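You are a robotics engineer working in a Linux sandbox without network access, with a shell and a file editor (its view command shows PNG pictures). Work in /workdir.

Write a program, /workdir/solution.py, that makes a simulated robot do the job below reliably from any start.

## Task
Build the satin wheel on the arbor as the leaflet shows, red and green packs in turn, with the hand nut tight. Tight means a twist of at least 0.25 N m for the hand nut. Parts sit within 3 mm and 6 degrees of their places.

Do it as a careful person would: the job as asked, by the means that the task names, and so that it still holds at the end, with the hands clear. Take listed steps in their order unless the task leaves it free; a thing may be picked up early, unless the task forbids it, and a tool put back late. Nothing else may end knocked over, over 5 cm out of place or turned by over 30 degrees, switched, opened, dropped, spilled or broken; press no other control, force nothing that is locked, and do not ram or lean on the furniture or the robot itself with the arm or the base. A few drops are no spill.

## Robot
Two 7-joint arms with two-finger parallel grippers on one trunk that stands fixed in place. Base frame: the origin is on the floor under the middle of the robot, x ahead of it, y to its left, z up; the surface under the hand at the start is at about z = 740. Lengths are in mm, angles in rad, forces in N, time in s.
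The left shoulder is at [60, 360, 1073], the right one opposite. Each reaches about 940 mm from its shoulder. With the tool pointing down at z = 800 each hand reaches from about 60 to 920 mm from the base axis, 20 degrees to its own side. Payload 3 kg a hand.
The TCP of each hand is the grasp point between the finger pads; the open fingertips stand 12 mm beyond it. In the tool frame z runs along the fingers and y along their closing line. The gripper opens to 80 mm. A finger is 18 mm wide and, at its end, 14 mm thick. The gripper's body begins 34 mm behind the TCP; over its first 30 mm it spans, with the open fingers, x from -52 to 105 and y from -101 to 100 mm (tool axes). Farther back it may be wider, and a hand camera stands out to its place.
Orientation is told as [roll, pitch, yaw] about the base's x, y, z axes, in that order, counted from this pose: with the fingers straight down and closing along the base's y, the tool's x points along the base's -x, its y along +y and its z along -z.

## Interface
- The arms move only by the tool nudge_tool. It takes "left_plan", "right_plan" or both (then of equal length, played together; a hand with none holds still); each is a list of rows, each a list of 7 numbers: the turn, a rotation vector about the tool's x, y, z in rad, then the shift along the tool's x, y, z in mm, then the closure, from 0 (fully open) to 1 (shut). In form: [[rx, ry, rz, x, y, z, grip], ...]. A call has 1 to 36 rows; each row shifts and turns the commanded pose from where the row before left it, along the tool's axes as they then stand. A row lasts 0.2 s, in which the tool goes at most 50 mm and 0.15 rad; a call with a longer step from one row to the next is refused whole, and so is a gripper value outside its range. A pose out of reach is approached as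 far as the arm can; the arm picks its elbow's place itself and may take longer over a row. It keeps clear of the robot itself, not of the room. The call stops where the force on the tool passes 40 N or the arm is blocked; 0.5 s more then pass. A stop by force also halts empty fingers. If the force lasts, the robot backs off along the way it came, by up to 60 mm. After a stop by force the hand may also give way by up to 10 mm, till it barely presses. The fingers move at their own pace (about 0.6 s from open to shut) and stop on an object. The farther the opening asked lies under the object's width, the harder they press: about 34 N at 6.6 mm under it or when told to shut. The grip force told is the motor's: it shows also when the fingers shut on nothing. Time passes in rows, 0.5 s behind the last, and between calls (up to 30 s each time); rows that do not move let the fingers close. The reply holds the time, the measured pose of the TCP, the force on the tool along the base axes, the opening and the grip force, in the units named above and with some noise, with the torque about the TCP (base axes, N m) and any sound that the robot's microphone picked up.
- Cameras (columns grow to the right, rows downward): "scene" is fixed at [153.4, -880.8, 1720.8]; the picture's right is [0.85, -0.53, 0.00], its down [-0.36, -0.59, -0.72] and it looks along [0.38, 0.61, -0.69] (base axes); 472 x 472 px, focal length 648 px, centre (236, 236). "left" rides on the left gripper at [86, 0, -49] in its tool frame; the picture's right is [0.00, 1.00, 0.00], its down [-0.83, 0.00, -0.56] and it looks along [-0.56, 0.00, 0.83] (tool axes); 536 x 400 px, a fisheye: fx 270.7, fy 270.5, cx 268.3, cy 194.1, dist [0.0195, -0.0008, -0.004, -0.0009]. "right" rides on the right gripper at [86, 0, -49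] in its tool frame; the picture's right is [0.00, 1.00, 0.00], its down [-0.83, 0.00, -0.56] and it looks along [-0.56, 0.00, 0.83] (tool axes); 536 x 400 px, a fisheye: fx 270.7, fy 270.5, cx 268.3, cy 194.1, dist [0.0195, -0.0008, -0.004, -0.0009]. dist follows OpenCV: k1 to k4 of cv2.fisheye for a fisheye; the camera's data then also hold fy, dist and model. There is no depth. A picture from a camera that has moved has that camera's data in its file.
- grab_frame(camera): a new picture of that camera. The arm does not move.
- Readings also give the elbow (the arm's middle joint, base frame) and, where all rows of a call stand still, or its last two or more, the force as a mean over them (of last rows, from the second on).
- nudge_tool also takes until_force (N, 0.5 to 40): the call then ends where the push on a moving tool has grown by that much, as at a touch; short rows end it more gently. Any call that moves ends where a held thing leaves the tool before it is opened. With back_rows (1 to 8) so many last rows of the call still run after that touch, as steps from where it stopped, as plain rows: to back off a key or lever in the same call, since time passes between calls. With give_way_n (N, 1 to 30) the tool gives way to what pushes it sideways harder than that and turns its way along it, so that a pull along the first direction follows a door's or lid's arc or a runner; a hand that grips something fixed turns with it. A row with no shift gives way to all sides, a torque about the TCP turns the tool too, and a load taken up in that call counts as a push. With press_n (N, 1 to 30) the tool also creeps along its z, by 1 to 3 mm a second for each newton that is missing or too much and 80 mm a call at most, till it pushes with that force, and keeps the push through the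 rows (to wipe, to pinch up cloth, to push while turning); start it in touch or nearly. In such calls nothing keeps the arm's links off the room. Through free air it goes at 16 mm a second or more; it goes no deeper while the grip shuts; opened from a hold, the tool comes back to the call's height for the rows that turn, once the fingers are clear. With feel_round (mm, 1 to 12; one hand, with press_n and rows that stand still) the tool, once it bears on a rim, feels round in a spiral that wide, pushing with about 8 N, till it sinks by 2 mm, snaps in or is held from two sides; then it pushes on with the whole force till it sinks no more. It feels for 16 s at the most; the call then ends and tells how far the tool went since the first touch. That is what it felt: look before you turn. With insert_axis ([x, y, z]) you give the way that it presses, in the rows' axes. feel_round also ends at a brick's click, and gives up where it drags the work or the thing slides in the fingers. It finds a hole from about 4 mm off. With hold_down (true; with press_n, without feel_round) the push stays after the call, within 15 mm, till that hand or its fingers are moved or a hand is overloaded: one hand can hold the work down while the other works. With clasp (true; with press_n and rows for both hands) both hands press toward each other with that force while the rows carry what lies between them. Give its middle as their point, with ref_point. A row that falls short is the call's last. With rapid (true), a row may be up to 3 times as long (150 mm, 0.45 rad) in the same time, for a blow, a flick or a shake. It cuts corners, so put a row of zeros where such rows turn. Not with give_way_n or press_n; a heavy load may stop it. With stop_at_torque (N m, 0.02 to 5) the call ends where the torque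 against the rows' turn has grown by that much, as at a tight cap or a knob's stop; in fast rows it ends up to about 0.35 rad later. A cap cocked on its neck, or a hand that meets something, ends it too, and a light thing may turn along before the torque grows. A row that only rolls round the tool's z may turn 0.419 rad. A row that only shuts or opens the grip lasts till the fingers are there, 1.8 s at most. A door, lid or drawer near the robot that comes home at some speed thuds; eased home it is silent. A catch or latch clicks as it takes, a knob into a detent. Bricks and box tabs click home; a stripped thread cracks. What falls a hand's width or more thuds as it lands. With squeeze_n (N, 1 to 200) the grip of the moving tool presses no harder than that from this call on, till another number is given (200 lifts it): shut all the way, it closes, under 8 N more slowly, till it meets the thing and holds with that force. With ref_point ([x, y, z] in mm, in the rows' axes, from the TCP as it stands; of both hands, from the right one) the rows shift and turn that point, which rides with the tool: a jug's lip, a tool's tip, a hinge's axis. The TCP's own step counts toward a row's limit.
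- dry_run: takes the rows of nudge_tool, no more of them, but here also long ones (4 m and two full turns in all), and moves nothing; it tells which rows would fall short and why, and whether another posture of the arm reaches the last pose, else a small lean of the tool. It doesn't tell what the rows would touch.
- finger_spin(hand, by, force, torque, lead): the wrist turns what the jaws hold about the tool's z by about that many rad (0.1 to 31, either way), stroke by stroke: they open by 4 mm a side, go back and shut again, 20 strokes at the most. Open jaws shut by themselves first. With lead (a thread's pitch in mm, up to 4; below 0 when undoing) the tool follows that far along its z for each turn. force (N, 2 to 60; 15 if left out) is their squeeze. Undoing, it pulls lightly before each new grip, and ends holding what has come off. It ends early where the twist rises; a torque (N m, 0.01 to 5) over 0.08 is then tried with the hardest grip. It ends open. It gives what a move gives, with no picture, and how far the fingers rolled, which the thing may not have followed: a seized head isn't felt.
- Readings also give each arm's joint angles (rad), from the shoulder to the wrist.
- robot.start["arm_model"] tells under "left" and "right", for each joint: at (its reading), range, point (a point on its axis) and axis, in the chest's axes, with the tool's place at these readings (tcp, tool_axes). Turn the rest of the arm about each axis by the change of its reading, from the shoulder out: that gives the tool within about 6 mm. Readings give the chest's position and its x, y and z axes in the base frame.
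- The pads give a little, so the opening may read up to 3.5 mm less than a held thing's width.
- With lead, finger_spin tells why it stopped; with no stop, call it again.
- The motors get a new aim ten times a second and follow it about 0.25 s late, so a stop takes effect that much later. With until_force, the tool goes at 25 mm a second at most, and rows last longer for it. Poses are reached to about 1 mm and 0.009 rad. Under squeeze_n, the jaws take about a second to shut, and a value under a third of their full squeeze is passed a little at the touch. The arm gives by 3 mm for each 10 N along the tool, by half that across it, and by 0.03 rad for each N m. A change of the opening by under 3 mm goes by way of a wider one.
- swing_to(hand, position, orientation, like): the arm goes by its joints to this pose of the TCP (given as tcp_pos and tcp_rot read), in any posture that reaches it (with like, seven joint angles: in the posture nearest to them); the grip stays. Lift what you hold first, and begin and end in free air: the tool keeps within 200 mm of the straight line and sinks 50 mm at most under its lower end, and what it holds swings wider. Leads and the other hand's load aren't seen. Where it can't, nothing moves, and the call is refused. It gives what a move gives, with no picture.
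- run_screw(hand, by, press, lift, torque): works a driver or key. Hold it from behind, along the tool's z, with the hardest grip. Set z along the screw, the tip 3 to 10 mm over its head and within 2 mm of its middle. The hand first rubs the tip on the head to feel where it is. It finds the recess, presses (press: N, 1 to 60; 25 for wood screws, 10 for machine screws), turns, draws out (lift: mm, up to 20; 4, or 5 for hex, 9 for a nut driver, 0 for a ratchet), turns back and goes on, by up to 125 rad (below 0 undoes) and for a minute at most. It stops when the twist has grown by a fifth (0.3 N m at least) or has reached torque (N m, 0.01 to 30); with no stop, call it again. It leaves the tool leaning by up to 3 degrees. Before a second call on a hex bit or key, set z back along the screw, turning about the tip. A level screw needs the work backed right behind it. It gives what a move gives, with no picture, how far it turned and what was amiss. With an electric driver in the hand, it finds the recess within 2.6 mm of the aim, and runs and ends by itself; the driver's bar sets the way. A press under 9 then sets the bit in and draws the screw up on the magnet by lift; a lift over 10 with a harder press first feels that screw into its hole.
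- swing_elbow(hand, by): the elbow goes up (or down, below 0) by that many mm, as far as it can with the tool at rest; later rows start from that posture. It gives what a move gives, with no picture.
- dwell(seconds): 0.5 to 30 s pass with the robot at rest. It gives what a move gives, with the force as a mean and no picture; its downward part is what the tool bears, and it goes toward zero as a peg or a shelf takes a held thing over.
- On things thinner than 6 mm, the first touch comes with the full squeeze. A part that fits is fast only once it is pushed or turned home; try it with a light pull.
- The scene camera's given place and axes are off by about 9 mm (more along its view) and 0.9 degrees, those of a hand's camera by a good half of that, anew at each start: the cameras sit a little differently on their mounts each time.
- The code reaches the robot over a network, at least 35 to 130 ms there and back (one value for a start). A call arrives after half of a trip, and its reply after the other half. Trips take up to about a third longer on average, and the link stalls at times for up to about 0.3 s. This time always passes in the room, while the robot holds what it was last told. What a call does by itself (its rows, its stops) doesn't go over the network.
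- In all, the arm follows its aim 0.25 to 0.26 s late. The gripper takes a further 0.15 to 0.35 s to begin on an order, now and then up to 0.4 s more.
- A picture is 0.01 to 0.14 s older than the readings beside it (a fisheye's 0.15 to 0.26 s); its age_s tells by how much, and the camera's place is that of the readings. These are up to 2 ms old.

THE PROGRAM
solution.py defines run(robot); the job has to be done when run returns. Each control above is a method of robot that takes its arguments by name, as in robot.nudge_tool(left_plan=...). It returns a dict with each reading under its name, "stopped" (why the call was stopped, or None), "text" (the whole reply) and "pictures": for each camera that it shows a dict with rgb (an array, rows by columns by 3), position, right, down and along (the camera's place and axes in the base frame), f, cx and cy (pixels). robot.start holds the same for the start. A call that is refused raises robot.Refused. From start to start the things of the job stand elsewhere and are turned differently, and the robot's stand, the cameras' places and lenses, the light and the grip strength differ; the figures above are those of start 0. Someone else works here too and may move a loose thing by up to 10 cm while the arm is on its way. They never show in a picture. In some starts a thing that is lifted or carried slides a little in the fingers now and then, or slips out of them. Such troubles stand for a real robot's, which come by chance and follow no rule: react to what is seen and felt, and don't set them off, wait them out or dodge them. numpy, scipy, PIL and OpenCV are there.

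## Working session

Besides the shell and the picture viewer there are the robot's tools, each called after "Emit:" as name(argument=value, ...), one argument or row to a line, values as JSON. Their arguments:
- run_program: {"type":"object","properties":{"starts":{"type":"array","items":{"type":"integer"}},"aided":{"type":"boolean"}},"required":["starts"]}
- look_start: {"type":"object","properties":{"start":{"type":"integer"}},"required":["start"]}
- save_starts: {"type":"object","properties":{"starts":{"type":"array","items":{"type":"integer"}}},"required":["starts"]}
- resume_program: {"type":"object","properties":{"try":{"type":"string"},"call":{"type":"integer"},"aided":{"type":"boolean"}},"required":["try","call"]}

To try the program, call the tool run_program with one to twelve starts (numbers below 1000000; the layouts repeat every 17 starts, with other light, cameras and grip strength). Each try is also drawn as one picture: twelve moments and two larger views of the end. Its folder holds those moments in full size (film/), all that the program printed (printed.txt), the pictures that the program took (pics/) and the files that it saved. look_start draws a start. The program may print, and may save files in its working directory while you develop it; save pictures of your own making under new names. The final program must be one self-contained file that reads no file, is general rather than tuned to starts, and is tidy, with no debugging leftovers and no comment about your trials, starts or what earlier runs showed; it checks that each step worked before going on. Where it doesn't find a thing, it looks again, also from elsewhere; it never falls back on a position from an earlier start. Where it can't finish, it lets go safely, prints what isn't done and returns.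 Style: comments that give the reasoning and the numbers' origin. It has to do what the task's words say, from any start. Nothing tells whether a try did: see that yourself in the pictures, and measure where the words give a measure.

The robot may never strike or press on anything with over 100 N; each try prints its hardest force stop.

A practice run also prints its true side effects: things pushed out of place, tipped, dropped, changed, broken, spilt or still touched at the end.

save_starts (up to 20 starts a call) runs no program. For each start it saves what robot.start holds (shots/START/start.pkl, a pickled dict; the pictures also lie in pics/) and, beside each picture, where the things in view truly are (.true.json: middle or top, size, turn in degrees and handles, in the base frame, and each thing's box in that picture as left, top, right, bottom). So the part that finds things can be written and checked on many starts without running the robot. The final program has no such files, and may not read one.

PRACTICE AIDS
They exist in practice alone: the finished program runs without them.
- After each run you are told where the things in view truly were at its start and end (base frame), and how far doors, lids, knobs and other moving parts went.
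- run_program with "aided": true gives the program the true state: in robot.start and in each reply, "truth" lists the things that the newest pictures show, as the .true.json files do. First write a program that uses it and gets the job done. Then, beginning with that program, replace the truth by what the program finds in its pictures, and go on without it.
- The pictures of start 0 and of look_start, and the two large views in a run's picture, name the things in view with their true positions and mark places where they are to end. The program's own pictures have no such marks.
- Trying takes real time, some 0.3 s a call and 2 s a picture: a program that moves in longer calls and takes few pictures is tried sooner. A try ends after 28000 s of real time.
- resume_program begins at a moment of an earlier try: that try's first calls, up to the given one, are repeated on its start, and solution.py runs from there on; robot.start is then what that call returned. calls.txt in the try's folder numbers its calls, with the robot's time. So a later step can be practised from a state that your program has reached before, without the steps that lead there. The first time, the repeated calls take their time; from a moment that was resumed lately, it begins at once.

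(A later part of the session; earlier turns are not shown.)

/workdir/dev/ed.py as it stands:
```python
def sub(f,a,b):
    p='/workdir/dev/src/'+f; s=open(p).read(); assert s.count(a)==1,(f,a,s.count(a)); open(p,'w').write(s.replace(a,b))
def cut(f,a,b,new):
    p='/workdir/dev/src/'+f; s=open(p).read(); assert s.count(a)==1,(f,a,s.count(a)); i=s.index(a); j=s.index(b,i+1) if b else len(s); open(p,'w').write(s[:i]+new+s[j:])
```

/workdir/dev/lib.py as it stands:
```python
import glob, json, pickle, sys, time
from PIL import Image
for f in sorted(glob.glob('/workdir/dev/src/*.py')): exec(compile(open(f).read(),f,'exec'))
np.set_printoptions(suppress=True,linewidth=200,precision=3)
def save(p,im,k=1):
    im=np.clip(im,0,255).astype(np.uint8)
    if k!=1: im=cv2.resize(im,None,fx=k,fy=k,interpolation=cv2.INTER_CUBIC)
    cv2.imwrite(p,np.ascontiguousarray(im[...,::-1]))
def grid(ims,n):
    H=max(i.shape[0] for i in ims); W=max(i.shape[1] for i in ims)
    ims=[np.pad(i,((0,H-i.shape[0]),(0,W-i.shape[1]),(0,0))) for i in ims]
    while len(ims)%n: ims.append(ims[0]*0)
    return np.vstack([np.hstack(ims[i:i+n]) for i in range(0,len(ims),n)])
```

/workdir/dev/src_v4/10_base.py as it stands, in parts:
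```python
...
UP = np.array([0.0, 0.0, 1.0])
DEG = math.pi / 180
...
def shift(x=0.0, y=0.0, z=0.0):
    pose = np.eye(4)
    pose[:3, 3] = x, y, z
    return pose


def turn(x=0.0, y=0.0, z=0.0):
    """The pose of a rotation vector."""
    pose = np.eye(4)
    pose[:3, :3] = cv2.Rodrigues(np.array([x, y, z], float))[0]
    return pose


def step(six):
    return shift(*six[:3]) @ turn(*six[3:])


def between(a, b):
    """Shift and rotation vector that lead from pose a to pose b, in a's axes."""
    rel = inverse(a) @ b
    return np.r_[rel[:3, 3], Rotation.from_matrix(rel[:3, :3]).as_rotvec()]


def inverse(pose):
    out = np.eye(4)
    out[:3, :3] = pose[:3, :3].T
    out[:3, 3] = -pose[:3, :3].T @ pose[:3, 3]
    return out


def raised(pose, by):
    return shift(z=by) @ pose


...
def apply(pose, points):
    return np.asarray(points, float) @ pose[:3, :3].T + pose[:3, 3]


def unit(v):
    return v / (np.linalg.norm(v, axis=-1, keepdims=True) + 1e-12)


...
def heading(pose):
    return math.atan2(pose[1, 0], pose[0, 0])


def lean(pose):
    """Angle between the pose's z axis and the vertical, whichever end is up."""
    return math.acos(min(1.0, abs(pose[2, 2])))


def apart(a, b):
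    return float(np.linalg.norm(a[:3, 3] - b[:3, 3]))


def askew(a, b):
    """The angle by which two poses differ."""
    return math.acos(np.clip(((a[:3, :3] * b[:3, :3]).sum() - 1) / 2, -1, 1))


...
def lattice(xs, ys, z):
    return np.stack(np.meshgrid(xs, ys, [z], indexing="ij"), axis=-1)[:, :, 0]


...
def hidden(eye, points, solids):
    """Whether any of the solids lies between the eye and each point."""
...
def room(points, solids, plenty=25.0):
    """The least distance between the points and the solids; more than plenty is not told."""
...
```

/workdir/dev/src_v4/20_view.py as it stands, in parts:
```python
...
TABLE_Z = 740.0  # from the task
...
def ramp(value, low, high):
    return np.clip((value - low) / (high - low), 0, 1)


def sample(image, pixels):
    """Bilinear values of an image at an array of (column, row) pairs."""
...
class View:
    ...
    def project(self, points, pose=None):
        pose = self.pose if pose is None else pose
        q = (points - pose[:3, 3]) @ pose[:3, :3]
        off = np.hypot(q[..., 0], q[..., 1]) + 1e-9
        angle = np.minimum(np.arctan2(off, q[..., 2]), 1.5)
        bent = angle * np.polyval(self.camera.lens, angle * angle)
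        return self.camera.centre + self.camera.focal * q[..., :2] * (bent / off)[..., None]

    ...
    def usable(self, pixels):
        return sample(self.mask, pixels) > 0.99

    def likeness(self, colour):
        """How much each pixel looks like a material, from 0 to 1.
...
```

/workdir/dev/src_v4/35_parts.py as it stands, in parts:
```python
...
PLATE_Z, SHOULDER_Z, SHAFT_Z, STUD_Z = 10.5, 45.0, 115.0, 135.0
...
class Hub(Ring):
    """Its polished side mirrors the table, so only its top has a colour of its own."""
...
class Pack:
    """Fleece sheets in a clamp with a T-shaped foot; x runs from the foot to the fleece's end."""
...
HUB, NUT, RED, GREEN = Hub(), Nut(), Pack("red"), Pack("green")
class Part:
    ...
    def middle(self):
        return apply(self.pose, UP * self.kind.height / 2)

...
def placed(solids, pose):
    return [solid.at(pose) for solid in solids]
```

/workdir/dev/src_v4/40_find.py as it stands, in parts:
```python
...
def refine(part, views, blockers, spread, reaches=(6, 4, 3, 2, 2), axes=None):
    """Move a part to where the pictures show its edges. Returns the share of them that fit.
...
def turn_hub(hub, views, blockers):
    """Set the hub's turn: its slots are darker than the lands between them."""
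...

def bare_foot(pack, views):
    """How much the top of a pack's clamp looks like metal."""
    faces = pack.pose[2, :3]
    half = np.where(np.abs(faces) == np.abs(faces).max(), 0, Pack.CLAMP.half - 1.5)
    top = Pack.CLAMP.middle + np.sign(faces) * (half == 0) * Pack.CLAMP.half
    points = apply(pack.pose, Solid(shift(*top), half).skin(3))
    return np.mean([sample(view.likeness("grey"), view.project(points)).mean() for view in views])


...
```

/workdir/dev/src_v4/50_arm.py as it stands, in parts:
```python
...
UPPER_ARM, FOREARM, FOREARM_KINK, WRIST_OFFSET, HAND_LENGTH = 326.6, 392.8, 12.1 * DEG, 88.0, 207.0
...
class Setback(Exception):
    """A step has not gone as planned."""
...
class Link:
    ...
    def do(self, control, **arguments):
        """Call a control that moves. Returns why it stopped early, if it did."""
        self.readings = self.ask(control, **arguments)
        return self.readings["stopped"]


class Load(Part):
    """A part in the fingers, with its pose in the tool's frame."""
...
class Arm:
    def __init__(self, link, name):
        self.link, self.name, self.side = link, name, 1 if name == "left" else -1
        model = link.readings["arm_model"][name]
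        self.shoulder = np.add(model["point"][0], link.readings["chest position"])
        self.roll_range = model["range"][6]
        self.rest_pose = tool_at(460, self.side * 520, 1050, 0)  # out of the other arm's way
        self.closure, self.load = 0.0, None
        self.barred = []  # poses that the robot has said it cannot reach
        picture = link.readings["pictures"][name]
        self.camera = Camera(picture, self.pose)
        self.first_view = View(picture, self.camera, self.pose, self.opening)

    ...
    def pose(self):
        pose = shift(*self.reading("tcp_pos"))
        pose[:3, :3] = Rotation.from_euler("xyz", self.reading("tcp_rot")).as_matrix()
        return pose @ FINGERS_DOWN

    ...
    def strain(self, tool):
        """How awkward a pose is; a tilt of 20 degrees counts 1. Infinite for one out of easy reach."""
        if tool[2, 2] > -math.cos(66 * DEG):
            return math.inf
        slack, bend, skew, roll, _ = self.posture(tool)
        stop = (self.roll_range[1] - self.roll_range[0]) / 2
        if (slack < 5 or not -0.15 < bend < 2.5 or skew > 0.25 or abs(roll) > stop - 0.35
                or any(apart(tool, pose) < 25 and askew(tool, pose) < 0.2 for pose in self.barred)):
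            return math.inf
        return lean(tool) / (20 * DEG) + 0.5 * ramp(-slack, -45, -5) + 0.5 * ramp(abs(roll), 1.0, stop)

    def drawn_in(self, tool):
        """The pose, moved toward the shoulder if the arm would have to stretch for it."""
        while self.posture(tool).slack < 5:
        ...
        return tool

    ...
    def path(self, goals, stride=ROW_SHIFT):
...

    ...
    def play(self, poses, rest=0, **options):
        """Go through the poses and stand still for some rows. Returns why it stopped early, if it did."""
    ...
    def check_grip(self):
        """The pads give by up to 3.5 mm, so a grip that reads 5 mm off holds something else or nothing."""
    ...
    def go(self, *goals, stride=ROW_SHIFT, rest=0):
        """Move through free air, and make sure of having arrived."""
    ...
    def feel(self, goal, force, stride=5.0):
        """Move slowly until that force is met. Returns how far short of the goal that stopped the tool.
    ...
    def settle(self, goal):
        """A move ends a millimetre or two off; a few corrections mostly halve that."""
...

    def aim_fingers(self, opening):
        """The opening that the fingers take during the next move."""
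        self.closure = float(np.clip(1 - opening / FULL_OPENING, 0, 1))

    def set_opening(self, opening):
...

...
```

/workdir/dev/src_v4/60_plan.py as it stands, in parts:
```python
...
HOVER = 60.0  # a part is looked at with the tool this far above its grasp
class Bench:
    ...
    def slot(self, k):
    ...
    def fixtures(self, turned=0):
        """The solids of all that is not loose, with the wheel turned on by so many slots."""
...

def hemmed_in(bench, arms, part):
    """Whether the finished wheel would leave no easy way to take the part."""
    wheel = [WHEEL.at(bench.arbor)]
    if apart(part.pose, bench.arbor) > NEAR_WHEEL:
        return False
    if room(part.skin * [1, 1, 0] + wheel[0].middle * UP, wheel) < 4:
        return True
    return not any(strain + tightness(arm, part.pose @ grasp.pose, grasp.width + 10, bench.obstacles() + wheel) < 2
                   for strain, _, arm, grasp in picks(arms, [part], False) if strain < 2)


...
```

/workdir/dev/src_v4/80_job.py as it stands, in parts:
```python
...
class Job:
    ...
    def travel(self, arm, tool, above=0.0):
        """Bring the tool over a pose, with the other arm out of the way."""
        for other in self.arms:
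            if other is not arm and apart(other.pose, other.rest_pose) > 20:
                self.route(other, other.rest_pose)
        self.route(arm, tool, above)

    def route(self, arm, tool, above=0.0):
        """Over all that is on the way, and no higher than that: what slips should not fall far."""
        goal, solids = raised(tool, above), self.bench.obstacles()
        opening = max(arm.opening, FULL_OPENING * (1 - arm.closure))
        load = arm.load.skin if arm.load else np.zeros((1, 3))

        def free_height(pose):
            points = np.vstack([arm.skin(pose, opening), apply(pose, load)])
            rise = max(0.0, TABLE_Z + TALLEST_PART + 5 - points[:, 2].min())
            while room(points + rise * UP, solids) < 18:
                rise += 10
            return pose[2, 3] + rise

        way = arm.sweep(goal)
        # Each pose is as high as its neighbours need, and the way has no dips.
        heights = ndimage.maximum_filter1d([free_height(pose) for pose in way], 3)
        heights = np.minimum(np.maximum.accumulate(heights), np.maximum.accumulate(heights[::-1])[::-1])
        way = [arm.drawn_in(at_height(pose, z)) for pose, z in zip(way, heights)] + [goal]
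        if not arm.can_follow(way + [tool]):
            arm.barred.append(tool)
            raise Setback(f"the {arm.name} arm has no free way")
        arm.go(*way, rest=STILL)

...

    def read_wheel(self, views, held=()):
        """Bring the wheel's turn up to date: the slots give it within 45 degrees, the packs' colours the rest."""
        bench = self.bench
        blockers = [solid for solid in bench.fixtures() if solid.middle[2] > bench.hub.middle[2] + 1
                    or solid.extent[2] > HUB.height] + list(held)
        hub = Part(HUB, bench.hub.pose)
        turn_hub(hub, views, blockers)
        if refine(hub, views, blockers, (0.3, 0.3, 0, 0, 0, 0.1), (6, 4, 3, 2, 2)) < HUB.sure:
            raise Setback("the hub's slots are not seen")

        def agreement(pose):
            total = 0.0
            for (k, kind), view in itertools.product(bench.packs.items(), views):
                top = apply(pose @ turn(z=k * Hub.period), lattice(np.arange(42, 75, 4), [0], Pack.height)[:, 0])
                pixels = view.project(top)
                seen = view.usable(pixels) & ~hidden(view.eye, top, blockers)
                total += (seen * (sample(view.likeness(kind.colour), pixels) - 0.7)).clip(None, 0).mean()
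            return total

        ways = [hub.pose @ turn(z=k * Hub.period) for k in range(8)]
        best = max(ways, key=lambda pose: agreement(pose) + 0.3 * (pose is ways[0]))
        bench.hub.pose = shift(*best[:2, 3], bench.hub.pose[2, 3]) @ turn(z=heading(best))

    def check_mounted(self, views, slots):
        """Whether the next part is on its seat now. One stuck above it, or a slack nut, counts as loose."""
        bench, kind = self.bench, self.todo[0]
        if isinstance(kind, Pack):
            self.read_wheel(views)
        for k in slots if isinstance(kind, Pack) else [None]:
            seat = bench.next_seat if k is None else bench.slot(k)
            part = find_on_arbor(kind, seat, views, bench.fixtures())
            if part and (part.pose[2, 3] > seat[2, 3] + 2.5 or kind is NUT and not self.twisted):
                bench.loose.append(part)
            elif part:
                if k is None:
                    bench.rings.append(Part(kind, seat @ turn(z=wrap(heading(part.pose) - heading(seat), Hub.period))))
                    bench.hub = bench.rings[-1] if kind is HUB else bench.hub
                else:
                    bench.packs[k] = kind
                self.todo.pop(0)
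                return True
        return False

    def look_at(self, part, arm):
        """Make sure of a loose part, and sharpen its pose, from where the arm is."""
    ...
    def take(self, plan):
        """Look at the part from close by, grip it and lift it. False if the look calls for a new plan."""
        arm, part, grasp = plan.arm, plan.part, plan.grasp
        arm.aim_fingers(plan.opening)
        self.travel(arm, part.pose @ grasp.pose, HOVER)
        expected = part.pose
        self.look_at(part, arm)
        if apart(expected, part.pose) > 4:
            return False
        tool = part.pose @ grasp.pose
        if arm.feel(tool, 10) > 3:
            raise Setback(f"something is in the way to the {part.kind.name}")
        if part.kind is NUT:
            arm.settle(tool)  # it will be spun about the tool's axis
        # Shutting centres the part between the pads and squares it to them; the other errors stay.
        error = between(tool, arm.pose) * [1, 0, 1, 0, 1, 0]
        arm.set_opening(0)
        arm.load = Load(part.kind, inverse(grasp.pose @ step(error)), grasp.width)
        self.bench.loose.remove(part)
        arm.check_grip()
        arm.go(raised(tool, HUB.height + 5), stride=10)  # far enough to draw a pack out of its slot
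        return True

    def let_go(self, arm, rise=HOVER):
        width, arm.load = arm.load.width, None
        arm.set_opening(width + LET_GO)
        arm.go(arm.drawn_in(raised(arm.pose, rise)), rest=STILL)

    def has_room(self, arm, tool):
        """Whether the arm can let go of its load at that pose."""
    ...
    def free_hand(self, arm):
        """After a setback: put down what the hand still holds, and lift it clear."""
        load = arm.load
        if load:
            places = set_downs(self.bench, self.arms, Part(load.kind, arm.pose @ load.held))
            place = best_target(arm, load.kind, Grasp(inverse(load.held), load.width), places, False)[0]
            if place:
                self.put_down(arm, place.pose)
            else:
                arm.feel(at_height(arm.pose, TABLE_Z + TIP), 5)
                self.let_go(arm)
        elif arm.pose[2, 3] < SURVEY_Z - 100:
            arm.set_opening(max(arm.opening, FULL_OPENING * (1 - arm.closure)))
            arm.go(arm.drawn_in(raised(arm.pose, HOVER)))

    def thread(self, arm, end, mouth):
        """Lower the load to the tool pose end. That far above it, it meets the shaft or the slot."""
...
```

Emit:
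run_program(
  starts=[103,104,105,107],
)

```text
start 103: the program ran to its end; ended at 916 s after 459 calls; force stops 0; side effects: none; picture: runs/020_start103/film.png
truly, at the start (base frame, mm): wheel flange middle [737.0, -119.0, 745.0], turned 109.0 degrees; wheel flange middle [611.0, 100.0, 745.0], turned 11.0 degrees; slotted hub middle [806.0, 157.0, 760.0], turned 69.0 degrees; red fleece pack middle [759.0, 416.0, 768.0], turned -43.0 degrees; red fleece pack middle [611.0, 190.0, 760.0], turned -116.0 degrees; red fleece pack middle [892.0, 330.0, 760.0], turned -7.0 degrees; red fleece pack middle [673.0, 12.0, 760.0], turned 73.0 degrees; green fleece pack middle [640.0, -180.0, 760.0], turned -172.0 degrees; green fleece pack middle [845.0, -311.0, 760.0], turned 32.0 degrees; green fleece pack middle [654.0, -434.0, 760.0], turned 50.0 degrees; green fleece pack middle [875.0, -190.0, 760.0], turned 40.0 degrees; brass collar middle [725.0, 141.0, 746.0], turned 7.0 degrees; hand nut middle [610.0, -48.0, 753.0], turned 31.0 degrees; pack rack middle [719.0, 330.0, 748.0], turned -88.0 degrees
truly, at the end (base frame, mm): wheel flange middle [770.0, 31.0, 840.0], turned 112.0 degrees; wheel flange middle [770.0, 30.0, 790.0], turned -35.0 degrees; slotted hub middle [770.0, 31.0, 815.0], turned -88.0 degrees; red fleece pack middle [722.0, 29.0, 814.0], turned -178.0 degrees; red fleece pack middle [818.0, 32.0, 814.0], turned 2.0 degrees; red fleece pack middle [772.0, -17.0, 814.0], turned -88.0 degrees; red fleece pack middle [768.0, 78.0, 814.0], turned 92.0 degrees; green fleece pack middle [805.0, -2.0, 814.0], turned -43.0 degrees; green fleece pack middle [736.0, 65.0, 814.0], turned 133.0 degrees; green fleece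 pack middle [738.0, -4.0, 814.0], turned -133.0 degrees; green fleece pack middle [803.0, 66.0, 814.0], turned 47.0 degrees; brass collar middle [770.0, 30.0, 851.0], turned -52.0 degrees; hand nut middle [770.0, 30.0, 870.0], turned -87.0 degrees; pack rack middle [719.0, 330.0, 748.0], turned -88.0 degrees
The wheel is built and the hand nut is tight.

start 104: the program ran to its end; ended at 877 s after 473 calls; force stops 0; side effects: none; picture: runs/020_start104/film.png
truly, at the start (base frame, mm): wheel flange middle [834.0, 220.0, 745.0], turned 39.0 degrees; wheel flange middle [812.0, -181.0, 745.0], turned -34.0 degrees; slotted hub middle [627.0, 63.0, 760.0], turned -50.0 degrees; red fleece pack middle [546.0, 261.0, 760.0], turned 28.0 degrees; red fleece pack middle [779.0, 350.0, 760.0], turned -19.0 degrees; red fleece pack middle [623.0, 244.0, 760.0], turned 101.0 degrees; red fleece pack middle [750.0, 86.0, 760.0], turned 43.0 degrees; green fleece pack middle [596.0, -446.0, 760.0], turned 39.0 degrees; green fleece pack middle [907.0, -384.0, 760.0], turned -57.0 degrees; green fleece pack middle [877.0, -279.0, 760.0], turned 32.0 degrees; green fleece pack middle [677.0, -255.0, 768.0], turned 162.0 degrees; brass collar middle [534.0, -105.0, 746.0], turned 54.0 degrees; hand nut middle [816.0, -93.0, 753.0], turned -165.0 degrees; pack rack middle [701.0, -308.0, 748.0], turned -91.0 degrees; pack rack middle [685.0, 290.0, 748.0], turned -90.0 degrees
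truly, at the end (base frame, mm): wheel flange middle [720.0, -20.0, 840.0], turned 32.0 degrees; wheel flange middle [720.0, -20.0, 790.0], turned -24.0 degrees; slotted hub middle [720.0, -20.0, 815.0], turned 45.0 degrees; red fleece pack middle [768.0, -21.0, 814.0], turned 0.0 degrees; red fleece pack middle [720.0, -68.0, 814.0], turned -90.0 degrees; red fleece pack middle [721.0, 27.0, 814.0], turned 90.0 degrees; red fleece pack middle [673.0, -20.0, 814.0], turned 180.0 degrees; green fleece pack middle [687.0, 14.0, 814.0], turned 135.0 degrees; green fleece pack middle [686.0, -54.0, 814.0], turned -135.0 degrees; green fleece pack middle [754.0, 13.0, 814.0], turned 45.0 degrees; green fleece pack middle [754.0, -54.0, 814.0], turned -45.0 degrees; brass collar middle [720.0, -20.0, 851.0], turned 52.0 degrees; hand nut middle [720.0, -20.0, 870.0], turned -119.0 degrees; pack rack middle [702.0, -308.0, 748.0], turned -91.0 degrees; pack rack middle [685.0, 290.0, 748.0], turned -90.0 degrees
Setback: the green pack is not in the fingers.
The wheel is built and the hand nut is tight.

start 105: the program ran to its end; ended at 763 s after 392 calls; force stops 0; side effects: none; picture: runs/020_start105/film.png
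truly, at the start (base frame, mm): wheel flange middle [545.0, 45.0, 745.0], turned -66.0 degrees; wheel flange middle [628.0, 77.0, 745.0], turned -179.0 degrees; slotted hub middle [460.0, -176.0, 760.0], turned -89.0 degrees; red fleece pack middle [812.0, 294.0, 760.0], turned -50.0 degrees; red fleece pack middle [712.0, 93.0, 760.0], turned 71.0 degrees; red fleece pack middle [737.0, 273.0, 760.0], turned 29.0 degrees; red fleece pack middle [768.0, 169.0, 760.0], turned 122.0 degrees; green fleece pack middle [797.0, -147.0, 760.0], turned -102.0 degrees; green fleece pack middle [538.0, -333.0, 760.0], turned 42.0 degrees; green fleece pack middle [634.0, -516.0, 760.0], turned -145.0 degrees; green fleece pack middle [598.0, -254.0, 760.0], turned 6.0 degrees; brass collar middle [818.0, -278.0, 746.0], turned 150.0 degrees; hand nut middle [632.0, -190.0, 753.0], turned 161.0 degrees; pack rack middle [635.0, -380.0, 748.0], turned -90.0 degrees; pack rack middle [635.0, 240.0, 748.0], turned -90.0 degrees
truly, at the end (base frame, mm): wheel flange middle [670.0, -70.0, 840.0], turned -70.0 degrees; wheel flange middle [670.0, -70.0, 790.0], turned 173.0 degrees; slotted hub middle [670.0, -70.0, 815.0], turned -88.0 degrees; red fleece pack middle [622.0, -72.0, 814.0], turned -178.0 degrees; red fleece pack middle [718.0, -68.0, 814.0], turned 2.0 degrees; red fleece pack middle [671.0, -117.0, 814.0], turned -88.0 degrees; red fleece pack middle [670.0, -22.0, 814.0], turned 89.0 degrees; green fleece pack middle [638.0, -105.0, 814.0], turned -133.0 degrees; green fleece pack middle [702.0, -35.0, 814.0], turned 47.0 degrees; green fleece pack middle [705.0, -102.0, 814.0], turned -43.0 degrees; green fleece pack middle [635.0, -37.0, 814.0], turned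 137.0 degrees; brass collar middle [670.0, -70.0, 851.0], turned 143.0 degrees; hand nut middle [670.0, -70.0, 870.0], turned 78.0 degrees; pack rack middle [635.0, -380.0, 748.0], turned -90.0 degrees
The wheel is built and the hand nut is tight.

start 107: the program ran to its end; ended at 703 s after 352 calls; force stops 0; side effects: none; picture: runs/020_start107/film.png
truly, at the start (base frame, mm): wheel flange middle [491.0, 142.0, 745.0], turned -97.0 degrees; wheel flange middle [488.0, -50.0, 745.0], turned -5.0 degrees; slotted hub middle [783.0, 122.0, 760.0], turned 127.0 degrees; red fleece pack middle [591.0, 494.0, 760.0], turned -90.0 degrees; red fleece pack middle [811.0, 412.0, 760.0], turned 54.0 degrees; red fleece pack middle [746.0, 220.0, 760.0], turned -31.0 degrees; red fleece pack middle [467.0, 172.0, 760.0], turned 24.0 degrees; green fleece pack middle [804.0, -241.0, 760.0], turned 78.0 degrees; green fleece pack middle [705.0, -100.0, 760.0], turned -16.0 degrees; green fleece pack middle [494.0, -253.0, 760.0], turned -71.0 degrees; green fleece pack middle [796.0, -328.0, 760.0], turned 49.0 degrees; brass collar middle [665.0, 184.0, 746.0], turned 50.0 degrees; hand nut middle [543.0, -154.0, 753.0], turned -107.0 degrees; pack rack middle [635.0, -280.0, 748.0], turned -90.0 degrees; pack rack middle [635.0, 340.0, 748.0], turned -90.0 degrees
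truly, at the end (base frame, mm): wheel flange middle [670.0, 30.0, 790.0], turned -97.0 degrees; wheel flange middle [670.0, 30.0, 840.0], turned -97.0 degrees; slotted hub middle [670.0, 30.0, 815.0], turned 46.0 degrees; red fleece pack middle [718.0, 31.0, 814.0], turned 1.0 degrees; red fleece pack middle [622.0, 30.0, 814.0], turned -179.0 degrees; red fleece pack middle [671.0, -17.0, 814.0], turned -89.0 degrees; red fleece pack middle [670.0, 78.0, 814.0], turned 91.0 degrees; green fleece pack middle [703.0, 65.0, 814.0], turned 46.0 degrees; green fleece pack middle [704.0, -3.0, 814.0], turned -44.0 degrees; green fleece pack middle [637.0, -4.0, 814.0], turned -134.0 degrees; green fleece pack middle [636.0, 64.0, 814.0], turned 136.0 degrees; brass collar middle [670.0, 31.0, 851.0], turned 60.0 degrees; hand nut middle [670.0, 30.0, 870.0], turned 180.0 degrees; pack rack middle [635.0, 340.0, 748.0], turned -90.0 degrees; pack rack middle [635.0, -280.0, 748.0], turned -90.0 degrees
The wheel is built and the hand nut is tight.
```

```bash
cd /workdir; cp solution.py dev/final_v4.py; cat dev/show.py; cat dev/logs.py; ls -la /tmp/c.png; ls dev/cases | tr '\n' ' '
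```

```text
__name__='x'; exec(open('/workdir/dev/case.py').read())
ims=[]
for a in sys.argv[1:]:
    name,x,y,z,colour=a.split(','); pos=np.array([x,y,z],float); views,b,T=load_case(name); vs=best_views(views,pos,4)
    for v in vs:
        c=v.project(pos); h=int(min(150,270*55/np.linalg.norm(v.eye-pos))); x0,y0=int(np.clip(c[0]-h,0,536-2*h)),int(np.clip(c[1]-h,0,400-2*h))
        tall=[s.skin(20) for s in b.blockers() if s.middle[2]>748]; L=v.likeness(colour)*255
        for im in (v.rgb*1.3,np.dstack([L,L,np.maximum(L,160*(1-v.without(tall).mask))])): ims.append(cv2.resize(im[y0:y0+2*h,x0:x0+2*h],(220,220),interpolation=cv2.INTER_CUBIC))
    while len(ims)%8: ims.append(np.zeros((220,220,3)))
save('/tmp/c.png',grid(ims,8))
exec(open('/workdir/dev/lib.py').read())
def loadlog(path):
    L=pickle.load(open(path+'/log.pkl','rb')); cams={}; out=[]
    for d in L:
        if 'pic' not in d: continue
        if d['hand'] not in cams: cams[d['hand']]=Camera(d['pic'],d['tool'])
        v=View(d['pic'],cams[d['hand']],d['tool'],d['opening']); v.tag=d['tag']; v.hand=d['hand']; v.truth=d.get('truth'); v.q=d.get('q'); v.d=d
        out.append(v)
    return out,cams
def calibrated(path):
    A,cams=loadlog(path)
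    P0=find_arbor([v for v in A if v.tag in('start','survey')])
    Ps=[]
    for h in cams:
        P,share=calibrate([v for v in A if v.tag=='cal' and v.hand==h],P0); Ps.append((P,share))
    return A,cams,Ps

NAMES={'wheel flange':FLANGE,'slotted hub':HUB,'red fleece pack':RED,'green fleece pack':GREEN,'brass collar':COLLAR,'hand nut':NUT}
def truths(V):
    T={}
    for v in V:
        for t in v.truth or []: T[(t['name'],tuple(t['centre']))]=t
    return list(T.values())
def compare(parts,T):
    out=[]; used=set()
    for t in T:
        if t['name'] not in NAMES: continue
        k=NAMES[t['name']]; c=[p for p in parts if p.kind is k]
        p=min(c,key=lambda p:np.linalg.norm(p.middle-t['centre'])) if c else None
        if p is None or np.linalg.norm(p.middle-t['centre'])>25: out.append(('MISSING',t['name'],t['centre'])); continue
        used.add(id(p)); e=p.middle-t['centre']; dy=wrap(heading(p.pose)-t['yaw']*DEG,k.period)/DEG if k.period else 0; dt=lean(p.pose)/DEG-t['tilt']
        if abs(e).max()>1.6 or abs(dy)>3 or abs(dt)>3: out.append((k.name,t['centre'],e.round(1),round(dy,1),round(dt,1)))
    return out+[('EXTRA',p.kind.name,p.middle.round()) for p in parts if id(p) not in used]
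def overlay(v,parts,k=2):
    im=cv2.resize(np.clip(v.rgb*1.25,0,255).astype(np.uint8),None,fx=k,fy=k,interpolation=cv2.INTER_CUBIC)
    for p in parts:
        for e in p.kind.edges(apply(inverse(p.pose),v.eye)):
            for q in v.project(apply(p.pose,e.points)): cv2.circle(im,tuple(int(x) for x in ((q+0.5)*k-0.5).round()),0 if k<3 else 1,(255,0,255) if e.colour else (0,255,255),-1)
    return im
def read_rec(path):
    out=[]
    with open(path+'/rec.pkl','rb') as f:
        while True:
            try: c,k,r=pickle.load(f)
            except EOFError: return out
            if r.get('pictures'): r['pictures']={h:dict(p,rgb=cv2.imdecode(p['rgb'],1)) for h,p in r['pictures'].items()}
            out.append((c,k,r))
class Replay:
    class Refused(Exception): pass
    def __init__(self,path): self.L=read_rec(path); self.start=self.L[0][2]; self.n=0; self.truths=[self.start.get('truth')]
    def __getattr__(self,control):
        def call(**k):
            self.n+=1; c,_,r=self.L[self.n]; assert c==control,(self.n,c,control)
            if c=='grab_frame': self.truths.append(r.get('truth'))
            return r
        return call
def all_views(path):
    """every picture of a run as a View (cameras not yet calibrated)"""
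    L=read_rec(path); R=type('R',(),dict(start=L[0][2],Refused=Exception))(); link=Link(R); arms={h:Arm(link,h) for h in('left','right')}; V=[]
    for a in arms.values(): v=a.first_view; v.n=0; v.hand=a.name; v.truth=L[0][2].get('truth'); V.append(v)
    for n,(c,k,r) in enumerate(L):
        if c=='grab_frame':
            a=arms[k['camera']]; v=View(r['pictures'][a.name],a.camera,a.pose,a.opening); v.n=n; v.hand=a.name; v.truth=r.get('truth'); V.append(v)
        elif c not in('start','dry_run'): link.readings=r
    return V,arms
def cal_views(path):
    import os
    V,arms=all_views(path); c=path+'/cal.pkl'
    if not os.path.exists(c):
        m=10 if path.split("/")[-1][:3]<"011" else 16; P0=find_arbor(V[:m]); out={}
        for h,close in (("right",V[m:m+5]),("left",V[m+5:m+10])):
            P,sh=calibrate(close,P0); P,sh2=calibrate(close+[v for v in V[:m] if v.hand==h and apart(v.pose,P)<420],P); out[h]=(arms[h].camera.mount,P,sh,sh2)
        pickle.dump(out,open(c,'wb'))
    out=pickle.load(open(c,'rb'))
    for h in arms: arms[h].camera.mount=out[h][0]
    return V,arms,out['left'][1]@step(between(out['left'][1],out['right'][1])/2),out
def tpart(t):
    k=NAMES[t['name']]; return Part(k,shift(*t['centre'])@turn(z=t['yaw']*DEG)@shift(z=-k.height/2))
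def fits(run):
    """(picture number, who, kind name, share, estimate text) for the fits in a debug log"""
    n=0; out=[]
    for l in open(f'runs/{run}/debug.txt'):
        w=l.split()
        if len(w)>1 and w[1]=='look': n=int(w[0])
        if w and w[0]=='fit' and (not out or out[-1][:2]!=(n,w[1])): out.append((n,w[1],w[2]))
    return out
def near_truth(v,name,dz):
    c=[t for t in v.truth if name in t['name'] and t['name'] in NAMES]
    return min(c,key=lambda t:np.linalg.norm(np.subtract(t['centre'],v.tool[:3,3]-[0,0,dz]))) if c else None
def crop(v,p,k=4,half=(45,110),draw=True,gain=1.5):
    c=v.project(p.middle); x0,y0=int(c[0]-half[0]),int(c[1]-half[1]); x0=max(0,x0); y0=min(max(0,y0),400-2*half[1])
    im=np.clip(255*(v.rgb[y0:y0+2*half[1],x0:x0+2*half[0]]/255*gain)**0.7,0,255).astype(np.uint8); im=cv2.resize(im,None,fx=k,fy=k,interpolation=cv2.INTER_CUBIC)
    if draw:
        for e in p.kind.edges(apply(inverse(p.pose),v.eye)):
            s=Sighting(v,p.pose,e,[],2); good=s.points[np.abs(s.misses(p.pose))<1.2]
            for pts,col in ((e.points,(255,0,255)),(good,(0,255,255))):
                for q in v.project(apply(p.pose,pts)): cv2.circle(im,tuple(int(x) for x in ((q-[x0,y0]+0.5)*k-0.5).round()),1,col,-1)
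    return im
KINDS={k.name:k for k in (FLANGE,HUB,RED,GREEN,COLLAR,NUT)}
def load_bench(run,i):
    n,why,d,todo=pickle.load(open(f'/workdir/runs/{run}/benches.pkl','rb'))[i]; b=Bench(); b.arbor,b.leaflet,b.racks=d['arbor'],d['leaflet'],d['racks']
    b.loose=[Part(KINDS[k],p) for k,p in d['loose']]; b.rings=[Part(KINDS[k],p) for k,p in d['rings']]; b.packs={k:KINDS[v] for k,v in d['packs'].items()}
    b.hub=next((r for r in b.rings if r.kind is HUB),None)
    with open(f'/workdir/runs/{run}/rec.pkl','rb') as f: st=pickle.load(f)[2]
    st['pictures']={h:dict(p,rgb=cv2.imdecode(p['rgb'],1)) for h,p in st['pictures'].items()}
    link=Link(type('R',(),dict(start=st,Refused=Exception))())
    return b,[Arm(link,'left'),Arm(link,'right')],why,[KINDS[k] for k in todo]
-rw-r--r-- 1 agent agent 1580640 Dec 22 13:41 /tmp/c.png
012_start1_0.pkl 012_start1_1.pkl 016_start0_0.pkl 016_start0_1.pkl 016_start6_0.pkl 016_start6_1.pkl 016_start6_2.pkl 016_start6_3.pkl 016_start7_0.pkl 016_start7_1.pkl 016_start7_2.pkl 016_start9_0.pkl 016_start9_1.pkl 016_start9_2.pkl 016_start9_3.pkl 017_start13_0.pkl 017_start13_1.pkl 017_start13_2.pkl 017_start14_0.pkl 017_start4_0.pkl 017_start4_1.pkl 017_start4_2.pkl 017_start4_3.pkl 017_start8_0.pkl 017_start8_1.pkl 017_start8_2.pkl 018_start17_0.pkl 018_start20_0.pkl 018_start20_1.pkl 018_start23_0.pkl 018_start23_1.pkl 018_start24_0.pkl 018_start24_1.pkl 018_start26_0.pkl 018_start27_0.pkl 018_start28_0.pkl 018_start28_1.pkl 018_start33_0.pkl 018_start33_1.pkl 019_start34_0.pkl 019_start34_1.pkl 019_start34_10.pkl 019_start34_2.pkl 019_start34_3.pkl 019_start34_4.pkl 019_start34_5.pkl 019_start34_6.pkl 019_start34_7.pkl 019_start34_8.pkl 019_start34_9.pkl 019_start35_0.pkl 019_start35_1.pkl 019_start35_10.pkl 019_start35_11.pkl 019_start35_12.pkl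 019_start35_13.pkl 019_start35_14.pkl 019_start35_15.pkl 019_start35_16.pkl 019_start35_2.pkl 019_start35_3.pkl 019_start35_4.pkl 019_start35_5.pkl 019_start35_6.pkl 019_start35_7.pkl 019_start35_8.pkl 019_start35_9.pkl 019_start36_0.pkl 019_start36_1.pkl 019_start36_2.pkl 019_start36_3.pkl 019_start36_4.pkl 019_start36_5.pkl 019_start36_6.pkl 019_start38_0.pkl 019_start38_1.pkl 019_start38_2.pkl 019_start38_3.pkl 019_start38_4.pkl 019_start38_5.pkl 019_start38_6.pkl 019_start38_7.pkl 019_start39_0.pkl 019_start39_1.pkl 019_start39_2.pkl 019_start46_0.pkl 019_start46_1.pkl 019_start46_2.pkl 019_start46_3.pkl 019_start46_4.pkl 019_start46_5.pkl 019_start46_6.pkl 019_start46_7.pkl 
```

View /tmp/c.png

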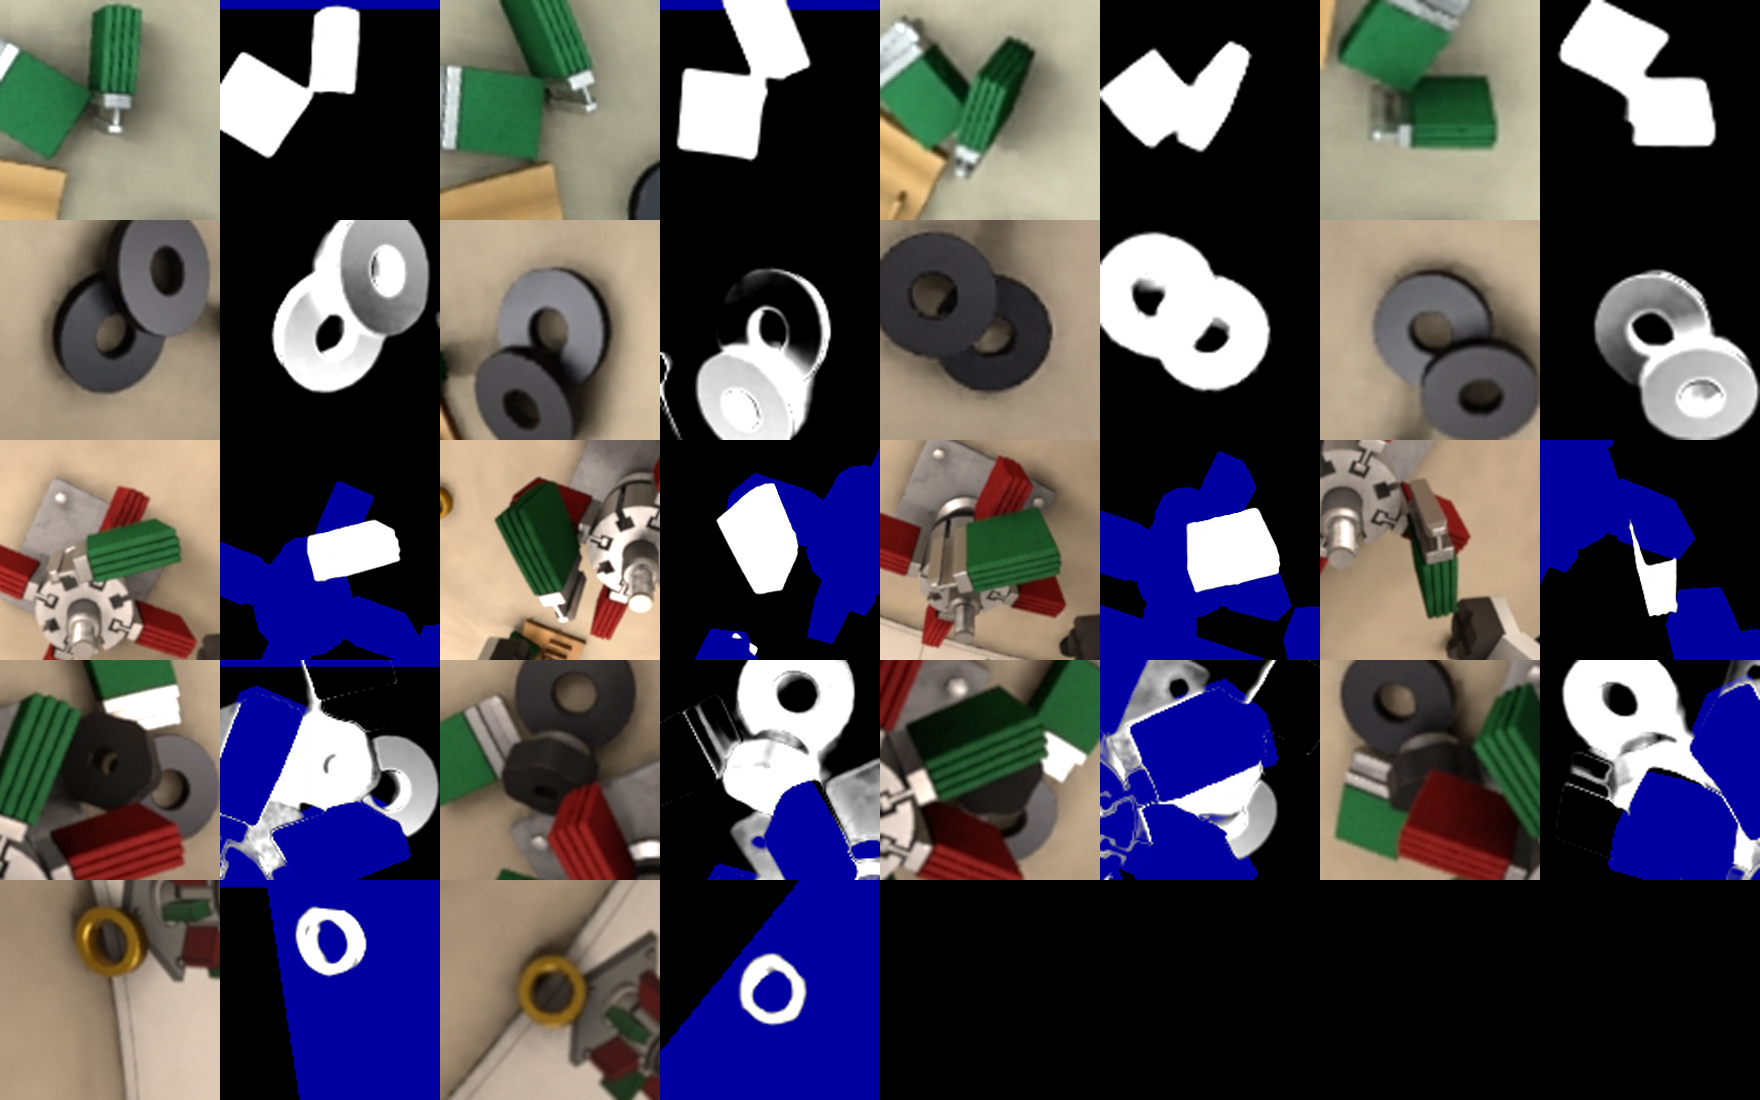

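```bash
cd /workdir; cat > /tmp/e1.py <<'EOF'
exec(open('/workdir/dev/ed.py').read())
# A, F
sub('50_arm.py','''        self.barred = []  # poses that the robot has said it cannot reach
''','''        self.failures = []  # tool poses at which something went wrong; others are tried first
''')
sub('50_arm.py','''        if (slack < 5 or not -0.15 < bend < 2.5 or skew > 0.25 or abs(roll) > stop - 0.35
                or any(apart(tool, pose) < 25 and askew(tool, pose) < 0.2 for pose in self.barred)):
            return math.inf
        return lean(tool) / (20 * DEG) + 0.5 * ramp(-slack, -45, -5) + 0.5 * ramp(abs(roll), 1.0, stop)
''','''        if slack < 5 or not -0.15 < bend < 2.5 or skew > 0.25 or abs(roll) > stop - 0.35:
            return math.inf
        return (lean(tool) / (20 * DEG) + 0.5 * ramp(-slack, -45, -5) + 0.5 * ramp(abs(roll), 1.0, stop)
                + 4 * sum(apart(tool, pose) < 25 and askew(tool, pose) < 0.3 for pose in self.failures))
''')
sub('50_arm.py','''    def aim_fingers(self, opening):''','''    def raise_elbow(self):
        """Over many moves the elbow drifts sideways, toward the other arm's."""
        self.link.do("swing_elbow", hand=self.name, by=UPPER_ARM)

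    def aim_fingers(self, opening):''')
sub('80_job.py','''                self.route(other, other.rest_pose)
        self.route(arm, tool, above)''','''                self.route(other, other.rest_pose)
                other.raise_elbow()
        self.route(arm, tool, above)''')
sub('80_job.py','arm.barred.append(tool)','arm.failures.append(tool)')
sub('80_job.py','''            arm.go(arm.drawn_in(raised(arm.pose, HOVER)))

    def thread''','''            arm.play(arm.path([arm.drawn_in(raised(arm.pose, HOVER))]))
        arm.raise_elbow()

    def thread''')
sub('80_job.py','''        expected = part.pose
        self.look_at(part, arm)
        if apart(expected, part.pose) > 4:
            return False
        tool = part.pose @ grasp.pose
        if arm.feel(tool, 10) > 3:
            raise Setback(f"something is in the way to the {part.kind.name}")
        if part.kind is NUT:
            arm.settle(tool)  # it will be spun about the tool's axis
        # Shutting centres the part between the pads and squares it to them; the other errors stay.
        error = between(tool, arm.pose) * [1, 0, 1, 0, 1, 0]
        arm.set_opening(0)
        arm.load = Load(part.kind, inverse(grasp.pose @ step(error)), grasp.width)
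        self.bench.loose.remove(part)
        arm.check_grip()
        arm.go(raised(tool, HUB.height + 5), stride=10)  # far enough to draw a pack out of its slot
        return True
''','''        expected = part.pose
        try:
            self.look_at(part, arm)
            if apart(expected, part.pose) < 4:
                self.grip(arm, part, grasp)
        except Setback:
            arm.failures.append(expected @ grasp.pose)
            raise
        return arm.load is not None

    def grip(self, arm, part, grasp):
        tool = part.pose @ grasp.pose
        if arm.feel(tool, 10) > 3:
            raise Setback(f"something is in the way to the {part.kind.name}")
        if part.kind is NUT:
            arm.settle(tool)  # it will be spun about the tool's axis
        # Shutting centres the part between the pads and squares it to them; the other errors stay.
        error = between(tool, arm.pose) * [1, 0, 1, 0, 1, 0]
        arm.set_opening(0)
        arm.load = Load(part.kind, inverse(grasp.pose @ step(error)), grasp.width)
        self.bench.loose.remove(part)
        arm.check_grip()
        arm.go(*[move @ tool for move in way_up(self.bench, part)], stride=10)
''')
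# C
sub('60_plan.py','''def hemmed_in(''','''def way_up(bench, part):
    """The shifts that lift a part: far enough to draw a pack out of its slot, and from under the wheel outward first."""
    packs = [solid for k, kind in bench.packs.items() for solid in placed(kind.solids, bench.slot(k))]
    outward, out = unit((part.middle - bench.arbor[:3, 3]) * [1, 1, 0]), 0
    column = np.vstack([part.skin + z * UP for z in (20, 40, 60)])
    while part.lowest < TABLE_Z + SHOULDER_Z and room(column + out * outward, packs) < 2:
        out += 5
    ways = [5 * UP, 5 * UP + out * outward] if out else []
    return [shift(*way) for way in ways + [(HUB.height + 5) * UP + out * outward]]


def hemmed_in(''')
# B
cut('80_job.py','    def read_wheel(','    def check_mounted','''    def read_wheel(self, views, held=()):
        """Bring the wheel's turn up to date.

        The slots give it within 45 degrees, and the packs' colours the rest. Once a flange covers
        the slots, the colours have to tell it alone.
        """
        bench, hub, angles = self.bench, Part(HUB, self.bench.hub.pose), np.arange(-45, 45) * DEG
        blockers = [solid for solid in bench.fixtures() if solid.middle[2] > hub.middle[2] + 1
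                    or solid.extent[2] > HUB.height] + list(held)
        if bench.rings[-1] is bench.hub:
            angles = np.arange(8) * Hub.period
            turn_hub(hub, views, blockers)
            if refine(hub, views, blockers, (0.3, 0.3, 0, 0, 0, 0.1)) < HUB.sure:
                raise Setback("the hub's slots are not seen")
        best = hub.pose @ turn(z=min(angles, key=lambda angle: 0.05 * bool(angle) + discord(
            hub.pose @ turn(z=angle), bench.packs, views, blockers)))
        bench.hub.pose = shift(*best[:2, 3], bench.hub.pose[2, 3]) @ turn(z=heading(best))

''')
sub('40_find.py','''def bare_foot(''','''def discord(hub, packs, views, blockers):
    """How much of the packs' colours is missing on their tops, were the hub in that pose; 1 for a whole pack."""
    top, total = lattice(np.arange(42, 75, 8), (-7, 0, 7), Pack.height).reshape(-1, 3), 0.0
    for kind, view in itertools.product(set(packs.values()), views):
        points = np.vstack([apply(hub @ turn(z=k * Hub.period), top) for k in packs if packs[k] is kind])
        pixels = view.project(points)
        seen = view.usable(pixels) & ~hidden(view.eye, points, blockers)
        total += ramp(-sample(view.likeness(kind.colour), pixels[seen]), -0.7, 0).sum() / len(top)
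    return total


def bare_foot(''')
EOF
python3 /tmp/e1.py; cat dev/lib.py | head -30; cat dev/t38.py; ls -la runs/018*/rec.pkl runs/017*/rec.pkl runs/019*/rec.pkl
```

```text
import glob, json, pickle, sys, time
from PIL import Image
for f in sorted(glob.glob('/workdir/dev/src/*.py')): exec(compile(open(f).read(),f,'exec'))
np.set_printoptions(suppress=True,linewidth=200,precision=3)
def save(p,im,k=1):
    im=np.clip(im,0,255).astype(np.uint8)
    if k!=1: im=cv2.resize(im,None,fx=k,fy=k,interpolation=cv2.INTER_CUBIC)
    cv2.imwrite(p,np.ascontiguousarray(im[...,::-1]))
def grid(ims,n):
    H=max(i.shape[0] for i in ims); W=max(i.shape[1] for i in ims)
    ims=[np.pad(i,((0,H-i.shape[0]),(0,W-i.shape[1]),(0,0))) for i in ims]
    while len(ims)%n: ims.append(ims[0]*0)
    return np.vstack([np.hstack(ims[i:i+n]) for i in range(0,len(ims),n)])
exec(open('/workdir/dev/t36.py').read().split('for run in')[0])
for run in sys.argv[1:]:
    V,arms,arbor,_=cal_views('runs/'+run); N={f[0] for f in fits(run) if f[1]=='find_on_arbor'}; out=[]
    for v in [V[16],V[17]]+[v for v in V if v.n in N]:
        b,packs=state(v,arbor); seq=[FLANGE,HUB,FLANGE,COLLAR,NUT,None]; ps=[s for p in packs for s in p.solids]
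        if [p.kind for p in b.rings]!=seq[:len(b.rings)] or len(b.rings)==2 and 0<len(packs)<8: continue
        k=seq[len(b.rings)]
        if k:
            p=find_on_arbor(k,b.next_seat,[v],b.fixtures()+ps)
            out.append(('FALSE' if p else '-'))
        if b.rings and not(len(b.rings)==2 and packs):
            k=b.rings.pop().kind; p=find_on_arbor(k,b.next_seat,[v],b.fixtures()+ps)
            out.append(f'{k.name[:2]}{p.pose[2,3]-b.next_seat[2,3]:+.1f}' if p else 'MISS'+k.name)
    print(run,*out,flush=True)
-rw-r--r-- 1 agent agent  35725441 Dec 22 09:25 runs/017_start13/rec.pkl
-rw-r--r-- 1 agent agent  20911934 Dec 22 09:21 runs/017_start14/rec.pkl
-rw-r--r-- 1 agent agent  38899347 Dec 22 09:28 runs/017_start4/rec.pkl
-rw-r--r-- 1 agent agent  39400779 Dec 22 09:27 runs/017_start8/rec.pkl
-rw-r--r-- 1 agent agent  21290967 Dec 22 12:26 runs/018_start17/rec.pkl
-rw-r--r-- 1 agent agent  27850961 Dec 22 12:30 runs/018_start20/rec.pkl
-rw-r--r-- 1 agent agent  26297272 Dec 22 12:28 runs/018_start23/rec.pkl
-rw-r--r-- 1 agent agent  26945874 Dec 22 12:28 runs/018_start24/rec.pkl
-rw-r--r-- 1 agent agent  20784613 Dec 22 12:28 runs/018_start26/rec.pkl
-rw-r--r-- 1 agent agent  19711692 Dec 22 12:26 runs/018_start27/rec.pkl
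-rw-r--r-- 1 agent agent  29058570 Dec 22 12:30 runs/018_start28/rec.pkl
-rw-r--r-- 1 agent agent  25458268 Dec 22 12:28 runs/018_start33/rec.pkl
-rw-r--r-- 1 agent agent  78928526 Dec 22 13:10 runs/019_start34/rec.pkl
-rw-r--r-- 1 agent agent 109352890 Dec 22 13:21 runs/019_start35/rec.pkl
-rw-r--r-- 1 agent agent  51046962 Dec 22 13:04 runs/019_start36/rec.pkl
-rw-r--r-- 1 agent agent  47124322 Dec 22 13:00 runs/019_start38/rec.pkl
-rw-r--r-- 1 agent agent  23072381 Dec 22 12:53 runs/019_start39/rec.pkl
-rw-r--r-- 1 agent agent  48669636 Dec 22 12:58 runs/019_start46/rec.pkl
```

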